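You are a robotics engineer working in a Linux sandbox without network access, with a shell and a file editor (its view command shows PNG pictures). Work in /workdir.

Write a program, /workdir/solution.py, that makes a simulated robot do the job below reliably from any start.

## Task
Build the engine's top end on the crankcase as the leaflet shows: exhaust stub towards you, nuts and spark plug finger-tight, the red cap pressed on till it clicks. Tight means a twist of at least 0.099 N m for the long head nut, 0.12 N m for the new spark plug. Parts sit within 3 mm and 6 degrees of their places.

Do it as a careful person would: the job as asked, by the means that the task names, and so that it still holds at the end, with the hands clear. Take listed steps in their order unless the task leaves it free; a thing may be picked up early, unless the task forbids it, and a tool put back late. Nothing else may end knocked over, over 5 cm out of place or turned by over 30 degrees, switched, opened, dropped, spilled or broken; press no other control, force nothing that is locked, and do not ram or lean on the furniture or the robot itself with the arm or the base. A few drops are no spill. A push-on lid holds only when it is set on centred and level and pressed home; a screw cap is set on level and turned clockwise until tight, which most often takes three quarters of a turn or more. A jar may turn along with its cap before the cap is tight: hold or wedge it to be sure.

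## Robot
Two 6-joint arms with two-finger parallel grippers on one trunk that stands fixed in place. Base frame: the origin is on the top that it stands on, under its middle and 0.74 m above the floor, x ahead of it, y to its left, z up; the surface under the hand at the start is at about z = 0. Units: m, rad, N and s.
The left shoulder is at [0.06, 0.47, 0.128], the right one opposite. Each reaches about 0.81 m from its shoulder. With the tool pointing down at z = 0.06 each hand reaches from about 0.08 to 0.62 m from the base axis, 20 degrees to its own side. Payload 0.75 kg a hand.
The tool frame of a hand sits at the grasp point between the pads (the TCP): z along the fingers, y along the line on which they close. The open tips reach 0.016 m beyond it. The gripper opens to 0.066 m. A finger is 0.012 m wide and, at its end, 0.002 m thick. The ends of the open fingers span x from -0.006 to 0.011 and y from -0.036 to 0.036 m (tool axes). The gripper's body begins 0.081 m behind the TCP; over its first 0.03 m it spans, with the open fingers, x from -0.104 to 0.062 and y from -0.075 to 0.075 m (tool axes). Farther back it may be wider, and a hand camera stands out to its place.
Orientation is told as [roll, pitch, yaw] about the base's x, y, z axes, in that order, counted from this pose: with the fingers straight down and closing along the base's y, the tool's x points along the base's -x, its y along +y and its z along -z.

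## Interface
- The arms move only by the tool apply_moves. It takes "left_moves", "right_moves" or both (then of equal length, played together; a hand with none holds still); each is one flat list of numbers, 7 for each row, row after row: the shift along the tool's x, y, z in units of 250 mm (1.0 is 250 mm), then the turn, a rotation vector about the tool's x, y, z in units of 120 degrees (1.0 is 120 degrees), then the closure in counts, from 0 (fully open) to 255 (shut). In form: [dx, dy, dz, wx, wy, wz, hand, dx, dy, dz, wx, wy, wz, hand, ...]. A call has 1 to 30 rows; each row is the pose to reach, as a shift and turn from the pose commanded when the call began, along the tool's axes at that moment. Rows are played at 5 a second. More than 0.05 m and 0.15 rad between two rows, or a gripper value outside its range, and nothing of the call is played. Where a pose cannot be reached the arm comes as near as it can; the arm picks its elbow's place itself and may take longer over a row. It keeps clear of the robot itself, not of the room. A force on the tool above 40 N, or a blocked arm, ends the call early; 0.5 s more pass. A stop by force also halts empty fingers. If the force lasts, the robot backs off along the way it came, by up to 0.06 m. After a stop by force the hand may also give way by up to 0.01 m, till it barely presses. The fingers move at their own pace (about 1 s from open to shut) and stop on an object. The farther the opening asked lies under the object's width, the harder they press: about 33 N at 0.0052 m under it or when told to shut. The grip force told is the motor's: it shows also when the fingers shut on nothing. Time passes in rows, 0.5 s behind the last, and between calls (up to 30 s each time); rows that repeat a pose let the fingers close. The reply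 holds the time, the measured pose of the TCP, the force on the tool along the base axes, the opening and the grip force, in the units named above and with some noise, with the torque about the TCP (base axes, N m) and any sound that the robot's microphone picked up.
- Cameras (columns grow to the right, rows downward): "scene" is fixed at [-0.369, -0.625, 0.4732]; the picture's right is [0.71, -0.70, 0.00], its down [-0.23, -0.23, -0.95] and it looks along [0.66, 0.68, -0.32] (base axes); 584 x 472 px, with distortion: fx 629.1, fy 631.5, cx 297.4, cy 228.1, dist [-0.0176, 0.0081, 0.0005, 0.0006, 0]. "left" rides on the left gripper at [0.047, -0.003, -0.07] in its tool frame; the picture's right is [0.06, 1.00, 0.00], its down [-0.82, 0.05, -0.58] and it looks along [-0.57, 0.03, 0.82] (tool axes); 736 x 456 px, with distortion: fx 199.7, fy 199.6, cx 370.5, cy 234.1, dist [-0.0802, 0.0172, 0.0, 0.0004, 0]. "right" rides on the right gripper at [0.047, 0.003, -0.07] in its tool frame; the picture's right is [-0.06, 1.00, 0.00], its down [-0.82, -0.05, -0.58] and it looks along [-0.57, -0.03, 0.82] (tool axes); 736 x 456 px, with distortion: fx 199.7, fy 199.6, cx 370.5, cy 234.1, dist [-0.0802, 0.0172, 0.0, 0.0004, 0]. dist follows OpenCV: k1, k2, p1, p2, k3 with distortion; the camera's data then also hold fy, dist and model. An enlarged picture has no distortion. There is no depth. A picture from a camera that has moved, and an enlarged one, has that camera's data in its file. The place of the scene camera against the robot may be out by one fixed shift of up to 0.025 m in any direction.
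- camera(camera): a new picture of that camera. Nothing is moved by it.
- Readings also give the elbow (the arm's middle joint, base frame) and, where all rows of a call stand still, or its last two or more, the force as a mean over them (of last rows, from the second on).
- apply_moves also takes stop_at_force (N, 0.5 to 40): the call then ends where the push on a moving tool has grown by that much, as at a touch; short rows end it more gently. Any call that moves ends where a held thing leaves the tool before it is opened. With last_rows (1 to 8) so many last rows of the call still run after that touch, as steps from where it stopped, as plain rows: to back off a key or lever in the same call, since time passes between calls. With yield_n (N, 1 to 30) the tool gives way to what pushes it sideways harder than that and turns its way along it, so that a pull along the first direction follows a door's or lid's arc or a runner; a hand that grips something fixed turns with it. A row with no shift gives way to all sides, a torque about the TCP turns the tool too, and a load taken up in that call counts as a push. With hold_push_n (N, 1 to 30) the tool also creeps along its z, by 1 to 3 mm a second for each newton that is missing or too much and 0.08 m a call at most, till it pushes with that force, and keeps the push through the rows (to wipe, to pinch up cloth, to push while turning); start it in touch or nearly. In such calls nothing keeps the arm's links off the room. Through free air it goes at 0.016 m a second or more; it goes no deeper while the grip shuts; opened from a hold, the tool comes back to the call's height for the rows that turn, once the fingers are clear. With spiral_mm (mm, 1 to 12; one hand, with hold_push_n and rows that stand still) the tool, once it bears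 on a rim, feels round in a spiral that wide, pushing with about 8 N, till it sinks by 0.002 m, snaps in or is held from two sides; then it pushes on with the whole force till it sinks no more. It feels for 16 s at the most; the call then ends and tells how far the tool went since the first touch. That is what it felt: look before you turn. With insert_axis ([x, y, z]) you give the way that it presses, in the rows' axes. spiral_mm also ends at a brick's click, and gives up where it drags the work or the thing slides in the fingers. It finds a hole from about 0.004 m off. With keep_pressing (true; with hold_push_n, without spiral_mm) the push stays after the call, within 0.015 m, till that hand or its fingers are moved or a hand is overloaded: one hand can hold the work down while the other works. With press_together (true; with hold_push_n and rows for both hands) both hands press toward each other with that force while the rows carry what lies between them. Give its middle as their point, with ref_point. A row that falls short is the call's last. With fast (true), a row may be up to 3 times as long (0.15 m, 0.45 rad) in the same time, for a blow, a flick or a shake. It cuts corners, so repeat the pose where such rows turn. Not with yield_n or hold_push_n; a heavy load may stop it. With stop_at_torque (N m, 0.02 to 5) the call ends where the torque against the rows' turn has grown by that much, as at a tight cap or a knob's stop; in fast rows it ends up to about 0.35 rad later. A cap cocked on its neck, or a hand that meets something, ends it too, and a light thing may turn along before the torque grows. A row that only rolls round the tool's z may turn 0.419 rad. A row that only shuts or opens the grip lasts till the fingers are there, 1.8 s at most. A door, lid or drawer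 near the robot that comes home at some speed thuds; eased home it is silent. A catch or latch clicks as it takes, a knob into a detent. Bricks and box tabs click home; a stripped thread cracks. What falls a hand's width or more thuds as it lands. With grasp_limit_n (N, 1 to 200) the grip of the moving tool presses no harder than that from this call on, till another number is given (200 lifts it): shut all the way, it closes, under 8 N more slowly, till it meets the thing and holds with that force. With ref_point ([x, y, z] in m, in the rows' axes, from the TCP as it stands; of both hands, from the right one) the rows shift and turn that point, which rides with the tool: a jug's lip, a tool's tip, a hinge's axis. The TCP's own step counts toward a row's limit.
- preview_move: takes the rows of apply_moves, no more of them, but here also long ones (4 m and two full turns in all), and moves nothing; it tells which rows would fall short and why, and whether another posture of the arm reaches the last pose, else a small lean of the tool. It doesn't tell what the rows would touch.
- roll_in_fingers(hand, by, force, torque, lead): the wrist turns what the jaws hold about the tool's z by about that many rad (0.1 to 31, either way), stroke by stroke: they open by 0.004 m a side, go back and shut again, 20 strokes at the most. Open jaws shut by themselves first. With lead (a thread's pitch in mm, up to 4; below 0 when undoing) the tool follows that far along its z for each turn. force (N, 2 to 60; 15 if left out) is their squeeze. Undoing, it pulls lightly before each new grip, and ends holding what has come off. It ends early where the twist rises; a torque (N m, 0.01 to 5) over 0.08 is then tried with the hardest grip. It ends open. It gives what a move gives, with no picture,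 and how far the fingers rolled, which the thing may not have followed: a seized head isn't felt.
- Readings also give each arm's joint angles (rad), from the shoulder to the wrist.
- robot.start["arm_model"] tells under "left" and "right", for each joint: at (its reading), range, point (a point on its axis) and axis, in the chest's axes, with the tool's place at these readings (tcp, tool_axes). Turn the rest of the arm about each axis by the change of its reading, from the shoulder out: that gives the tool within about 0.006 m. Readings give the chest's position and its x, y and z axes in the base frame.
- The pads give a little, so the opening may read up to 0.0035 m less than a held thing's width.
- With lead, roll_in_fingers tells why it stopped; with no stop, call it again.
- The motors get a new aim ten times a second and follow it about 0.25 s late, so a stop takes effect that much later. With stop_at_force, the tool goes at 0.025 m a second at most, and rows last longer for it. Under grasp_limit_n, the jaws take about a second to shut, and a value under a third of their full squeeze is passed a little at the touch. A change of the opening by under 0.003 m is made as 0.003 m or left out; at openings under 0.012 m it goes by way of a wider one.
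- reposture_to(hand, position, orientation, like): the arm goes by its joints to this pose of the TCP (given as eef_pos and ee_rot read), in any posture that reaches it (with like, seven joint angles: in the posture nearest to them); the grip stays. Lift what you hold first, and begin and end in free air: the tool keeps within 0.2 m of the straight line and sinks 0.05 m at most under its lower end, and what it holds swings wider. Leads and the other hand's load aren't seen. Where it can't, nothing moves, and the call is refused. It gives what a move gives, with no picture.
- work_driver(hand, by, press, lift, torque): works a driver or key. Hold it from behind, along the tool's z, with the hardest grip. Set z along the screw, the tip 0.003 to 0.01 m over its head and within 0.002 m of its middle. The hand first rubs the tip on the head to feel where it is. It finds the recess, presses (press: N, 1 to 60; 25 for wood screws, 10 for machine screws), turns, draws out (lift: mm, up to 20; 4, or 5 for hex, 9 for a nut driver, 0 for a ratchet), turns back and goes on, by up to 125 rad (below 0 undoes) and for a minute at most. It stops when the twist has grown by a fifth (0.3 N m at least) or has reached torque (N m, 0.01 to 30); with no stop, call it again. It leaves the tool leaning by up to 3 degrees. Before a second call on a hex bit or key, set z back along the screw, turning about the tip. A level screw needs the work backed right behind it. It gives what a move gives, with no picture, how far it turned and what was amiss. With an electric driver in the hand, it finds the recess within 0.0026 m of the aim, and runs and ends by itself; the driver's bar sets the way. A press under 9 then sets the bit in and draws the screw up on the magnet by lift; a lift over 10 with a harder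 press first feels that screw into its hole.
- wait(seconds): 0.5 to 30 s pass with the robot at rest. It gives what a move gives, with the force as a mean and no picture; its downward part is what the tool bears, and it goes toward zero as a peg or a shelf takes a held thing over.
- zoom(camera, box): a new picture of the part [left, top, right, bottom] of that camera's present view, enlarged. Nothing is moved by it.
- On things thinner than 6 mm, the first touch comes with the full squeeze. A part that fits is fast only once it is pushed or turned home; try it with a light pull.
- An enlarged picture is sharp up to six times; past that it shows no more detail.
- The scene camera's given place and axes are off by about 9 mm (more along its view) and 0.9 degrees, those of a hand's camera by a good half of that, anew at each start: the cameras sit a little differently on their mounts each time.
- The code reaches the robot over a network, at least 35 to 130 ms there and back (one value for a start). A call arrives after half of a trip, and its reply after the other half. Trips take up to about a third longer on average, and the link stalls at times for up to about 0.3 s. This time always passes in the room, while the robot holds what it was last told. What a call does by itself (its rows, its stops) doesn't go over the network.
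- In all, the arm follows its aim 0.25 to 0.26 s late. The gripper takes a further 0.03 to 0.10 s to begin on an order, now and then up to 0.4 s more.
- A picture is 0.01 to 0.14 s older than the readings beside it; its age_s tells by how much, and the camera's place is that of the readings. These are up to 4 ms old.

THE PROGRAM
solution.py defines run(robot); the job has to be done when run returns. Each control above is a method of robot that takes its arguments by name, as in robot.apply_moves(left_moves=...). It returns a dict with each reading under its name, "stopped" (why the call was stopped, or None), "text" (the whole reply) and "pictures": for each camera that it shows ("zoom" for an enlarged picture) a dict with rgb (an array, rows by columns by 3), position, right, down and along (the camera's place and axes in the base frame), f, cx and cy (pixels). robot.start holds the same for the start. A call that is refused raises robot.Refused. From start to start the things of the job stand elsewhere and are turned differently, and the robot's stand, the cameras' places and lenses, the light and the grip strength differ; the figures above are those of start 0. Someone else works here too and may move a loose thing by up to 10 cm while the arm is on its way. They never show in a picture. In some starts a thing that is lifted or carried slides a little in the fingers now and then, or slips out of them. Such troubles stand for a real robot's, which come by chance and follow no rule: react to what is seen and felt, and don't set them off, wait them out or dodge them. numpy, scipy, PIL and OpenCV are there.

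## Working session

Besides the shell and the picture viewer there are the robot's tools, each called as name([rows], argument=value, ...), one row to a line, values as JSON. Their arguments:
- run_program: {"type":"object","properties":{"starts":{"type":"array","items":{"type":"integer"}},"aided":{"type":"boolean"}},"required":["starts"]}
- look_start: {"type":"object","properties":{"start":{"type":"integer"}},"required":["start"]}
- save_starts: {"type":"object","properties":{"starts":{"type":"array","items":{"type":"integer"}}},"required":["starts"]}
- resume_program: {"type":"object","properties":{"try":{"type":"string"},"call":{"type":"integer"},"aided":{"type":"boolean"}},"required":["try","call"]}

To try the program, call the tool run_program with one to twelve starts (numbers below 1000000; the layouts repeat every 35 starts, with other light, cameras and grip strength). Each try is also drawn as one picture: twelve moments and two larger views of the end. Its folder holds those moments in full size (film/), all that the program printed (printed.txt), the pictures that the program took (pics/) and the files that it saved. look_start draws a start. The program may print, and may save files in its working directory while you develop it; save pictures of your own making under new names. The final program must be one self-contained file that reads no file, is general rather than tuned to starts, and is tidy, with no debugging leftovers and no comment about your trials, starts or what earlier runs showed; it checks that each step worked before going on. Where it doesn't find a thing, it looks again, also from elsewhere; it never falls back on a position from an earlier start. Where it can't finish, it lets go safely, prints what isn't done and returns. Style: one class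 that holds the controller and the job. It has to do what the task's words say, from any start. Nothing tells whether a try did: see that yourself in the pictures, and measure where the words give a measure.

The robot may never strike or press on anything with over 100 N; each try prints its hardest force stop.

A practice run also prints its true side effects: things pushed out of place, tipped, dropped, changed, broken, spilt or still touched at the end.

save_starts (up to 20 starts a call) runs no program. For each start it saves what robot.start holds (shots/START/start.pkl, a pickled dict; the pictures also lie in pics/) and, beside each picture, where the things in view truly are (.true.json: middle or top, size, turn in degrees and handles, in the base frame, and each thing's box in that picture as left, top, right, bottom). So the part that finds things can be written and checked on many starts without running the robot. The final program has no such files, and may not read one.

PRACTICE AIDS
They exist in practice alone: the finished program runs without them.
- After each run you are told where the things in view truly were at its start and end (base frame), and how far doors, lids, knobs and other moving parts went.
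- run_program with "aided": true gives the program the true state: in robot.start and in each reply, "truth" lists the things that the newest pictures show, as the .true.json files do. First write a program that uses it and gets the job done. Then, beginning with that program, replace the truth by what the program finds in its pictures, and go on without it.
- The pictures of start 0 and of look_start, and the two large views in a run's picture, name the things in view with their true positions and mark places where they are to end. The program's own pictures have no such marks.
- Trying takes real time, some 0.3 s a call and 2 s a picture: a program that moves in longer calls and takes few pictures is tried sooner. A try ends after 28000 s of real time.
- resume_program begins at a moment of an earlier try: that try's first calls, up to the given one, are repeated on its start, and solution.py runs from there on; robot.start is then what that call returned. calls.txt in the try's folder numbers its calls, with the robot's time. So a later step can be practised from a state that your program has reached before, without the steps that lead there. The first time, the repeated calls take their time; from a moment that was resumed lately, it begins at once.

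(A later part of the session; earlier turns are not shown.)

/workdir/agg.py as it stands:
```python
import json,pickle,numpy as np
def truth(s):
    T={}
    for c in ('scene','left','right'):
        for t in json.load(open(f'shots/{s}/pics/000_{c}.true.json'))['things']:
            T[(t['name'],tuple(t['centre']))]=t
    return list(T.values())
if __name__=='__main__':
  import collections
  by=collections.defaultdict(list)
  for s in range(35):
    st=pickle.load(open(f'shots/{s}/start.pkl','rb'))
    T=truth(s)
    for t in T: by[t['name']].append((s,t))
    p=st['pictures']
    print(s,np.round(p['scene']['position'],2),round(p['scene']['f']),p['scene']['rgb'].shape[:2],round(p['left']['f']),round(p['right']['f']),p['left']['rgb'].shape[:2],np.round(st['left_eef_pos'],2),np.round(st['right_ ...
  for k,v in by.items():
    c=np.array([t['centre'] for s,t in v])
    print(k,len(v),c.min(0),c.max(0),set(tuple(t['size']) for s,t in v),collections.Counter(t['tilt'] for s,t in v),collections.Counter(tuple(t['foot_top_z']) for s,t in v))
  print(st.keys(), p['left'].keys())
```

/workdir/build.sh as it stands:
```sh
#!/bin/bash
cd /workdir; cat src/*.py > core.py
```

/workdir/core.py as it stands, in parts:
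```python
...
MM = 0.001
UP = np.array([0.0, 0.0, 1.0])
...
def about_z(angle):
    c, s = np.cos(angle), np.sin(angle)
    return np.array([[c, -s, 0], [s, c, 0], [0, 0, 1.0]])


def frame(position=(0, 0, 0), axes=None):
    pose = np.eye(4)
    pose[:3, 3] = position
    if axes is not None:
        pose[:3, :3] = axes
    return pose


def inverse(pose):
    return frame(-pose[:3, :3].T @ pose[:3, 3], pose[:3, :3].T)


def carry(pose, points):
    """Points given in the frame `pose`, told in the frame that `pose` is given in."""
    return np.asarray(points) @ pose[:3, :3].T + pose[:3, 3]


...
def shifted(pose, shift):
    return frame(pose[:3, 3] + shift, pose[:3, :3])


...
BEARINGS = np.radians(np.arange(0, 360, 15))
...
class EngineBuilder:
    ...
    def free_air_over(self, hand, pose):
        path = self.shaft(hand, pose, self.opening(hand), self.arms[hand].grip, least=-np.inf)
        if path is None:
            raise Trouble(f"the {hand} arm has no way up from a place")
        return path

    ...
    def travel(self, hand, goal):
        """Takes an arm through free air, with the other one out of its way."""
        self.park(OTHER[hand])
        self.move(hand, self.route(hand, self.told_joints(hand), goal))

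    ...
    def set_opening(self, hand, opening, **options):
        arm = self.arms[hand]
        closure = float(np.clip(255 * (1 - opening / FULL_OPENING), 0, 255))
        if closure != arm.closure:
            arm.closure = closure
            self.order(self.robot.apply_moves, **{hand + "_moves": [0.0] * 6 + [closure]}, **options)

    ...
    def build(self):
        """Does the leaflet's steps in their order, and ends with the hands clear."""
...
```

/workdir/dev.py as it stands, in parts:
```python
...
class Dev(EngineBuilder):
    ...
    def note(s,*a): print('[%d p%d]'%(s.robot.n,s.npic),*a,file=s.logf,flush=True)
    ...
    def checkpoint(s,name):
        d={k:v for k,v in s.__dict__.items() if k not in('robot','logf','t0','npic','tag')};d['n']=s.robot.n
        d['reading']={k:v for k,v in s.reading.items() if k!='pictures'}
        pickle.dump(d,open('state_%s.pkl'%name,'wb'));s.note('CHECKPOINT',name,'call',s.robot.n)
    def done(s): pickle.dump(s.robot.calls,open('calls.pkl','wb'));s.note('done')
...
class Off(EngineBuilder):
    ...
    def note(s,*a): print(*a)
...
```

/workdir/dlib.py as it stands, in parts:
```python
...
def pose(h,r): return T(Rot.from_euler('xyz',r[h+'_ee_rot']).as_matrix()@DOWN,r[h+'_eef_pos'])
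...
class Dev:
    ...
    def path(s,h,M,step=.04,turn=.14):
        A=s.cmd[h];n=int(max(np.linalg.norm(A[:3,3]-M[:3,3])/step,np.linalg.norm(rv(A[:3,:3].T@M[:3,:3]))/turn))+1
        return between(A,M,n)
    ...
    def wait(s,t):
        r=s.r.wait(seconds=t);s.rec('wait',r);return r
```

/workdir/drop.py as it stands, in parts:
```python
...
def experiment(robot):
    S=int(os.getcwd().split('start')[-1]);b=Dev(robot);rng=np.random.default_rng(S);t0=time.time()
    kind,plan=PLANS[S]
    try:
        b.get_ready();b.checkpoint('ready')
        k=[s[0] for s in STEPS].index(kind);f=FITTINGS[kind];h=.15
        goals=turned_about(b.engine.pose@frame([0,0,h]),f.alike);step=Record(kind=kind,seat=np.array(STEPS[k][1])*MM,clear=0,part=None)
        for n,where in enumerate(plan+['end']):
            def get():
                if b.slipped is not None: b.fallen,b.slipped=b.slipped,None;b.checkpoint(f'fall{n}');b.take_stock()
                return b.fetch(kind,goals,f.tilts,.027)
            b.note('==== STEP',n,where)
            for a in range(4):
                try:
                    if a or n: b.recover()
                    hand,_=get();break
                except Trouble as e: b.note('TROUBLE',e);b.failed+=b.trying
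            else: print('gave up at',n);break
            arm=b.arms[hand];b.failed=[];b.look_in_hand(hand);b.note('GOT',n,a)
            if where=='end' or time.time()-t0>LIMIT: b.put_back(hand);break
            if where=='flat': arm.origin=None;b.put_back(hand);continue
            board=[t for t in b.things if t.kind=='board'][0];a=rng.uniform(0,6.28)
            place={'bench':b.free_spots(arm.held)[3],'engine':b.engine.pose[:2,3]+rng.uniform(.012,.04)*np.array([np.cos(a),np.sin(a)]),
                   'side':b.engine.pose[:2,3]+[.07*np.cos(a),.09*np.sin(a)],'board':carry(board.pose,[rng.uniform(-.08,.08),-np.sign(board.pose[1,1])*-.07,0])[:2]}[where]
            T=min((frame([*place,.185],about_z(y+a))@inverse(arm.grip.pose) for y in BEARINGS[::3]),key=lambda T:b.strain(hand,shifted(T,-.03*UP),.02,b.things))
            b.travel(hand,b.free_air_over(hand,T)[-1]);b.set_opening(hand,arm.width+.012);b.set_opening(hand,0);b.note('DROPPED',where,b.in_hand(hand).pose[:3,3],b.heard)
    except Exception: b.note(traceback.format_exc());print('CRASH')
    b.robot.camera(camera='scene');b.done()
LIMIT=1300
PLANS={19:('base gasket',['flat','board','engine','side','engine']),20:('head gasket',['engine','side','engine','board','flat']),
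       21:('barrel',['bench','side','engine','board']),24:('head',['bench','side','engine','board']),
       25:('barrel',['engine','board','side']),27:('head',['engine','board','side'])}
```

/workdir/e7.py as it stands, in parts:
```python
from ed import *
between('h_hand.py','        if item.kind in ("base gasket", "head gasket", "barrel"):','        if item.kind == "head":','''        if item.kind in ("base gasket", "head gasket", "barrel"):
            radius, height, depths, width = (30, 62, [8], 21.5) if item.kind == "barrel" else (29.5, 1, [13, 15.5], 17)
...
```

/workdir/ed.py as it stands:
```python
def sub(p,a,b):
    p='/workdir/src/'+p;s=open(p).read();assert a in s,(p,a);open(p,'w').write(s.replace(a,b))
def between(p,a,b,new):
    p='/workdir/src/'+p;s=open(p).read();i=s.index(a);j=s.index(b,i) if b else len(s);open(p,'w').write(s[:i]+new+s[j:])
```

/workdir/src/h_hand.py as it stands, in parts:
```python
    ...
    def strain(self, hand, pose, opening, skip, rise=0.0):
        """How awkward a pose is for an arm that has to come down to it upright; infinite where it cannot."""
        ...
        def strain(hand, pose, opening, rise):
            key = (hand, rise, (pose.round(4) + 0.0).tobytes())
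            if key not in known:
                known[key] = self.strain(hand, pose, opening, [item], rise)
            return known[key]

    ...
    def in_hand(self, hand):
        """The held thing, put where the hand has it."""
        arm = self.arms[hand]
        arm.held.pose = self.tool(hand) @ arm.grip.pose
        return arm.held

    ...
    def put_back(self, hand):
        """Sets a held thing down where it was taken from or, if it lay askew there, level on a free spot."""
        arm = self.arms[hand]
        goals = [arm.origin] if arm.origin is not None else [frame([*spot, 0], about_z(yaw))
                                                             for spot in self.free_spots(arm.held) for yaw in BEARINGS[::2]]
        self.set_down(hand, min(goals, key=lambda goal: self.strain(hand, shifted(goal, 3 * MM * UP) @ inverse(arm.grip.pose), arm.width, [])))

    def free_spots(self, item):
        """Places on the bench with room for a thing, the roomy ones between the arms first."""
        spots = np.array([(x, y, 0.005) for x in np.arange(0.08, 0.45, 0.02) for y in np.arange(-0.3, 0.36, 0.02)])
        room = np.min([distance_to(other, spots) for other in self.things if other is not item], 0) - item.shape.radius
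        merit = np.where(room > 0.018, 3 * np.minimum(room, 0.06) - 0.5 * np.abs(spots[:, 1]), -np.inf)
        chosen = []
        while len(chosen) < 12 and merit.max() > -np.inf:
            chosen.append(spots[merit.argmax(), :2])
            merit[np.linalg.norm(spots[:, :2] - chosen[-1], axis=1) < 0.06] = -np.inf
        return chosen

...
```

```bash
cd /workdir; cat off.py an47.py an50.py; ls v/world*.pkl | tr '\n' ' '; sed -n 60,149p src/b_shapes.py
```

```text
"""offline planning world from the found layouts"""
from dev import *
import agg
class Sim(Off):
    verbose=False
    def __init__(s,layout):
        super().__init__('024_start14','s6');s.failed=[];s.doubts=[];s.log=[];s.fallen=s.slipped=None
        for a in s.arms.values(): a.held=a.grip=None;a.errors=a.errors*0
        s.things=pickle.load(open(f'/workdir/v/world{layout}.pkl','rb'))
        for t in s.things:
            if t.kind in SHAPES: t.shape=SHAPES[t.kind]
        s.engine=[t for t in s.things if t.kind=='crankcase'][0]
    def note(s,*a):
        if s.verbose: print(*a)
    def opening(s,hand): return s.gap
    def locate(s,kind): return s.target
    def examine(s,item): s.log.append('clear %s %s'%(item.kind,middle_of(item)[:2].round(3)));return item
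    def pick(s,item,o):
        item.pose=o.start;a=s.arms[o.hand];s.gap=o.grasp.width;s.forget(item)
        a.held,a.grip=item,thing(item.kind,inverse(o.grasp.pose));s.log.append((o.hand[0],round(o.cost,1)))
        try: s.route(o.hand,s.free_air_over(o.hand,o.start@o.grasp.pose)[-1],s.free_air_over(o.hand,o.goal@o.grasp.pose)[-1])
        except Trouble as e: s.log.append(str(e))
    def set_down(s,hand,goal):
        a=s.arms[hand];a.held.pose=goal;s.things.append(a.held);a.held=a.grip=None
    def seat(s,k,item=None):
        kind,seat,clear=STEPS[k]
        if item is None: item=next((t for t in s.things if t.kind==kind and not t.fixed),None)
        if item is not None: s.forget(item)
        s.things.append(thing(kind,s.engine.pose@frame(np.array(seat)*MM),fixed=True))
    def trial(s,k,item):
        kind,seat,clear=STEPS[k];f=FITTINGS[kind];s.log=[];s.target=item;h=(seat[2]+clear)*MM;pose=item.pose
        if kind=='barrel': s.clear_corners()
        goals=turned_about(s.engine.pose@frame([seat[0]*MM,seat[1]*MM,h]),f.alike)
        try:
            hand,_=s.fetch(kind,goals,f.tilts,f.entries[0]+3*MM-h)
            s.arms[hand].held=s.arms[hand].grip=None;s.things.append(item)
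        except Trouble as e: s.log.append('FAIL '+str(e))
        item.pose=pose
        return s.log
from off import *
import sys
for L in sorted(int(f[7:-4]) for f in glob.glob('v/world*.pkl'))[int(sys.argv[1])::2]:
    b=Sim(L);t0=time.time();out=[]
    for k in range(18):
        kind=STEPS[k][0];it=next((t for t in b.things if t.kind==kind and not t.fixed),None)
        if it is not None:
            log=b.trial(k,it)
            if any(isinstance(l,str) or l[1]>14 for l in log): out.append((k,kind,*middle_of(it)[:2].round(3),log))
        else: out.append((k,kind,'none'))
        b.seat(k,it)
    print(L,b.engine.pose[:2,3].round(3),round(time.time()-t0),out,flush=True)
from dev import *
import agg
N={'dowel':'hollow dowel','nut':'long head nut','plug':'new spark plug','cap':'red plug cap','washer':'thick washer','barrel':'black cylinder barrel','head':'finned cylinder head','base gasket':'grey base gasket','head gasket':'copper head gasket'}
for s in (38,41,42,44,45,46,48,50,51,52,53):
    b=Off(f'028_start{s}','ready');pickle.dump(b.things,open(f'v/world{s-35}.pkl','wb'));T=agg.truth(s-35);miss=[]
    for k,n in N.items():
        F=[middle_of(t) for t in b.things if t.kind==k];S=[middle_of(t) for t in b.spares if t.kind==k]
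        for t in T:
            if t['name']==n and min([np.linalg.norm(f[:2]-t['centre'][:2]) for f in F]+[1])>.018: miss.append((k,t['centre'],'spare' if min([np.linalg.norm(f[:2]-t['centre'][:2]) for f in S]+[1])<.018 else 'none'))
    print(s,b.engine.pose[:2,3].round(3),'missing',miss,'weak',[(t.kind,round(t.support,2),*middle_of(t)[:2].round(2)) for t in b.things if t.kind in N and t.support<.4])
v/world1.pkl v/world10.pkl v/world11.pkl v/world12.pkl v/world13.pkl v/world14.pkl v/world15.pkl v/world16.pkl v/world17.pkl v/world18.pkl v/world2.pkl v/world22.pkl v/world23.pkl v/world26.pkl v/world29.pkl v/world3.pkl v/world33.pkl v/world4.pkl v/world5.pkl v/world6.pkl v/world7.pkl v/world8.pkl v/world9.pkl     middle = (points.min(0) + points.max(0)) / 2
    return Record(solids=solids, normals=normals, offsets=np.array([(solid @ normals.T).max(0) for solid in solids]),
                  edges=np.concatenate([np.zeros((0, 7)), *edges]) * [MM, MM, MM, 1, 1, 1, MM],
                  points=points, middle=middle, radius=np.linalg.norm(points - middle, axis=1).max(), height=points[:, 2].max())


STUDS = [(-28, 28), (28, -28), (28, 28), (-28, -28)]
DOWEL_STUDS = STUDS[:2]
PEGS = [(-28.5, y) for y in (-66, -22, 22, 66)]
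DECK, PISTON_TOP, STUD_TOP = 68.0, 117.0, 173.5


def bands(inner, bottom, top):
    """The solids of the cylinder's square section round a bore."""
    half, middle = (38 - inner) / 2, (38 + inner) / 2
    outlines = [oblong(38, half, half, 0, side * middle) for side in (-1, 1)]
    outlines += [oblong(half, 38, half, side * middle, 0) for side in (-1, 1)] + [circle(11, 0.88 * x, 0.88 * y) for x, y in STUDS]
    return [prism(outline, bottom, top) for outline in outlines]


def gasket_shape():
    return shape(bands(21, 0, 2), [rim(oblong(38, 38, 10), 2), rim(circle(21), 2)] + [rim(circle(5.2, *at), 2) for at in STUDS])


SHAPES = {
    "crankcase": shape(
        [prism(oblong(55, 77), 0, 8), prism(oblong(41, 41, 8), 8, DECK), prism(oblong(28, 48), 8, 58),
         prism(oblong(14, 58), 8, 46), prism(oblong(7, 73), 8, 40), prism(circle(20), 74, PISTON_TOP - 2.5)]
        + [prism(circle(3, *at), DECK, STUD_TOP - 1.2) for at in STUDS]
        + [prism(circle(5.5, x, y), 8, 12) for x in (-45, 45) for y in (-67, 67)],
        [rim(oblong(55, 77), 8)[::2], rim(oblong(41, 41, 8), DECK), rim(circle(20), PISTON_TOP - 2.5),
         rim(circle(17.5), PISTON_TOP)]
        + [rim(circle(5.1, *at), DECK) for at in DOWEL_STUDS]
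        + [flanks(3, DECK + 10, STUD_TOP - 15, *at, spacing=4) for at in STUDS]
        + [flanks(2.85, STUD_TOP - 14, STUD_TOP - 2, *at) for at in STUDS]
        + [rim(circle(r, *at), z) for at in STUDS for r, z in ((1.8, STUD_TOP), (2.9, STUD_TOP - 1.2))]),
    "studs": shape(
        [prism(circle(3, *at), STUD_TOP - 36, STUD_TOP - 1.2) for at in STUDS],
        [flanks(3, STUD_TOP - 36, STUD_TOP - 15, *at, spacing=2) for at in STUDS]
        + [flanks(2.85, STUD_TOP - 14, STUD_TOP - 2, *at) for at in STUDS]
        + [rim(circle(r, *at), z) for at in STUDS for r, z in ((1.8, STUD_TOP), (2.9, STUD_TOP - 1.2))]),
    "board": shape(
        [prism(oblong(102, 86), 0, 9), prism(circle(13, 76.5, 44), 9, 26)]
        + [prism(circle(6, *at), 9, 19) for at in PEGS] + [prism(circle(2.6, *at), 19, 24) for at in PEGS]
        + [prism(circle(2.6, x, y), 9, 19) for x in (-81, 21) for _, y in PEGS],
        [rim(oblong(102, 86), 9)[::3], rim(circle(13, 76.5, 44), 26), rim(circle(7.5, 76.5, 44), 25)]
        + [rim(circle(2.6, x, y), 19)[::3] for x in (-81, 21) for _, y in PEGS]),
    "leaflet": shape([np.array([(x, y, z) for z in range(0, 261, 52) for x in (z * 150 / 260 - 97, 97) for y in range(-213, 214, 71)])],
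                     [rim(oblong(95, 210), 0)[::3]], normals=np.r_[FACE_NORMALS, [unit([-260, 0, 150])]]),
    "mast": shape([prism(circle(55), 0, 55), prism(circle(40), 55, 110), prism(circle(27), 110, 900)]),
    "arm base": shape([prism(circle(112), 0, 25), prism(circle(90), 25, 170)]),
    "holder": shape([prism(oblong(41, 18), 0, 6)] + [prism(oblong(41, 3, 0, 0, y), 6, 15) for y in (-15, 15)],
                    [rim(oblong(41, 3, 0, 0, y), 15) for y in (-15, 15)]),
    "base gasket": gasket_shape(),
    "head gasket": gasket_shape(),
    "barrel": shape(
        [prism(oblong(38, 38, 10), 0, 66.5), prism(oblong(41, 41, 10), 10, 60), *bands(24, 66.5, 70)]
        + [prism(oblong(16, y, 0, -55, 0), 38 - z, 38 + z) for y, z in ((12.5, 4), (9, 9), (4, 12.5))],
        [rim(oblong(38, 38, 10), 70), rim(circle(24), 70), rim(circle(20.5), 67)]
        + [rim(circle(5.1 if at in DOWEL_STUDS else 3.6, *at), 70) for at in STUDS]
        + [line([-44, 0, 38], [-70, 0, 38], r, 1.0) for r in (13.5, -13.5)]),
    "head": shape(
        [prism(oblong(42, 42, 10), 0, 12), prism(oblong(42, 15), 12, 30), prism(oblong(16, 41), 12, 17)]
        + [prism(circle(8.5, *at), 12, 18.5) for at in STUDS],
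        [rim(oblong(42, 42, 10), 12), rim(circle(15.5), 30), rim(circle(8.3), 30)]
        + [rim(circle(r, *at), 18.5) for at in STUDS for r in (3.6, 8.5)]
        + [line([17 * s, y + d, 30], [42 * s, y + d, 30], spacing=4) for s in (-1, 1)
           for y in range(-14, 15, 7) for d in (-1.1, 1.1)]),
    "dowel": shape([prism(circle(5), 0.8, 13.2)],
                   [rim(circle(5), 0.8), rim(circle(5), 13.2), rim(circle(3.4), 14), rim(circle(3.4), 0), flanks(5, 1, 13)]),
    "washer": shape([prism(circle(8), 0, 3)], [rim(circle(8), 0), rim(circle(8), 3), rim(circle(3.5), 3)]),
    "nut": shape([prism(hexagon(13), 0, 24)], [hexagon_edges(13, 0, 24), rim(circle(3.2), 0), rim(circle(3.2), 24)]),
    "plug": shape(
        [prism(circle(6.8), 0, 13.5), prism(circle(9.3), 13.5, 22), prism(hexagon(20.4, 30), 22, 30), prism(circle(5.5), 30, 61),
         prism(circle(3), 61, 68.2)],
        [flanks(6.8, 2, 13), flanks(9.3, 14, 21), rim(circle(9.3), 13.5), hexagon_edges(20.4, 22, 30, 30), flanks(5.5, 31, 61),
         rim(circle(5.5), 61), flanks(3, 61, 68), rim(circle(3), 68.2), rim(circle(2.2), 69)]),
    "cap": shape([prism(circle(10), 0, 38), np.r_[prism(circle(9.5), 38, 38), prism(circle(6.5), 50, 50)]],
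                 [flanks(9.8, 0, 38, spacing=1.5), rim(circle(10), 0), rim(circle(6.5), 50), flanks(8.7, 40, 43), flanks(7.2, 46, 49)]),
}


# The large things: the height and the heights' range of the edges to seek from above, and the turns that look alike there.
LARGE = {"crankcase": (8, 0, 2), "leaflet": (0, 0, 2), "board": (9, 0, 2), "barrel": (70, 3, 4), "head": (21, 10, 2),
         "base gasket": (2, 0, 4), "head gasket": (2, 0, 4)}
# The loose things in the order in which they are sought, and how many there are.
STOCK = {"board": 1, "barrel": 1, "head": 1, "head gasket": 1, "base gasket": 1, "cap": 1, "plug": 1, "washer": 4, "nut": 4,
         "dowel": 4}
```

```bash
cd /workdir; cat > /tmp/e.py <<'EOF'
from ed import *
sub('h_hand.py','''self.strain(hand, shifted(goal, 3 * MM * UP) @ inverse(arm.grip.pose), arm.width, [])))''','''self.strain(hand, shifted(goal, 8 * MM * UP) @ inverse(arm.grip.pose), arm.width, [])))''')
sub('h_hand.py','''merit = np.where(room > 0.018, 3 *''','''merit = np.where(room > min(0.018, room.max() - 0.012), 3 *''')
EOF
PYTHONPATH=. python /tmp/e.py; ./build.sh
cat > full.py <<'EOF'
from dev import *
import resource
class Full(Dev):
    LIMIT=12000
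    def get_ready(s):
        super().get_ready();s.checkpoint('ready')
    def do_step(s,step):
        s.nstep=getattr(s,'nstep',0)+1;s.step=step
        s.note('TRY',step.kind,'t',s.reading['t'],'real',round(time.time()-s.t0),'cpu',round(time.process_time()))
        s.checkpoint('t%d'%s.nstep)
        if time.time()-s.t0>s.LIMIT: raise RuntimeError('time')
        super().do_step(step)
def whole(robot):
    b=Full(robot)
    try: b.build()
    except Exception: b.note(traceback.format_exc());print('CRASH')
    b.robot.camera(camera='scene');b.note('END t',b.reading['t'],'real',round(time.time()-b.t0),'cpu',round(time.process_time()),'rss',resource.getrusage(0).ru_maxrss//1024);b.done()
EOF
python - <<'EOF'
import re
s=open('/workdir/drop.py').read()
a=s.index("            board=[t");b=s.index("    except Exception")
s=s[:a]+'''            board=[t for t in b.things if t.kind=='board'][0];a=rng.uniform(0,6.28)
            try:
                for _ in range(20):
                    a=rng.uniform(0,6.28)
                    place={'bench':b.free_spots(arm.held)[0]+rng.uniform(-.02,.02,2),'engine':b.engine.pose[:2,3]+rng.uniform(.012,.04)*np.array([np.cos(a),np.sin(a)]),
                       'side':b.engine.pose[:2,3]+[.08*np.cos(a),.1*np.sin(a)],'board':carry(board.pose,[rng.uniform(-.08,.08),-np.sign(board.pose[1,1])*-.07,0])[:2]}[where]
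                    c,T=min(((b.strain(hand,T,.02,b.things,.01),T) for T in [frame([*place,.185 if where!='bench' else .13],about_z(y+a))@inverse(arm.grip.pose) for y in BEARINGS[::3]]),key=lambda o:o[0])
                    if c<12: break
                b.travel(hand,b.free_air_over(hand,T)[-1]);b.set_opening(hand,arm.width+.012);b.set_opening(hand,0);b.note('DROPPED',where,b.in_hand(hand).pose[:3,3],b.heard)
            except Trouble as e: b.note('TROUBLE',e)
            b.robot.wait(seconds=1);r=b.robot.camera(camera='scene');b.note('TRUTH',[t for t in r.get('truth',[]) if kind.split()[-1] in t['name']])
'''+s[b:]
s=s.replace("LIMIT=1300","LIMIT=5000")
s=s[:s.index('PLANS={')]+'''PLANS={54:('base gasket',['flat','flat','board','side','bench']),56:('barrel',['bench','bench','board','side','engine']),59:('head',['bench','bench','board','side','engine'])}
'''
open('/workdir/drop.py','w').write(s)
EOF
cat > solution.py <<'EOF'
import sys, os
sys.path.insert(0, '/workdir')
from full import whole
import drop
def run(robot):
    (drop.experiment if int(os.getcwd().split('start')[-1]) in drop.PLANS else whole)(robot)
EOF
python -c "import solution"; df -h /workdir | tail -1; du -sh runs; free -m | head -2
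```

```text
/dev/vda        252G  4.5G   77G   6% /
2.8G	runs
               total        used        free      shared  buff/cache   available
Mem:            3984         395        3510          13         316        3589
```

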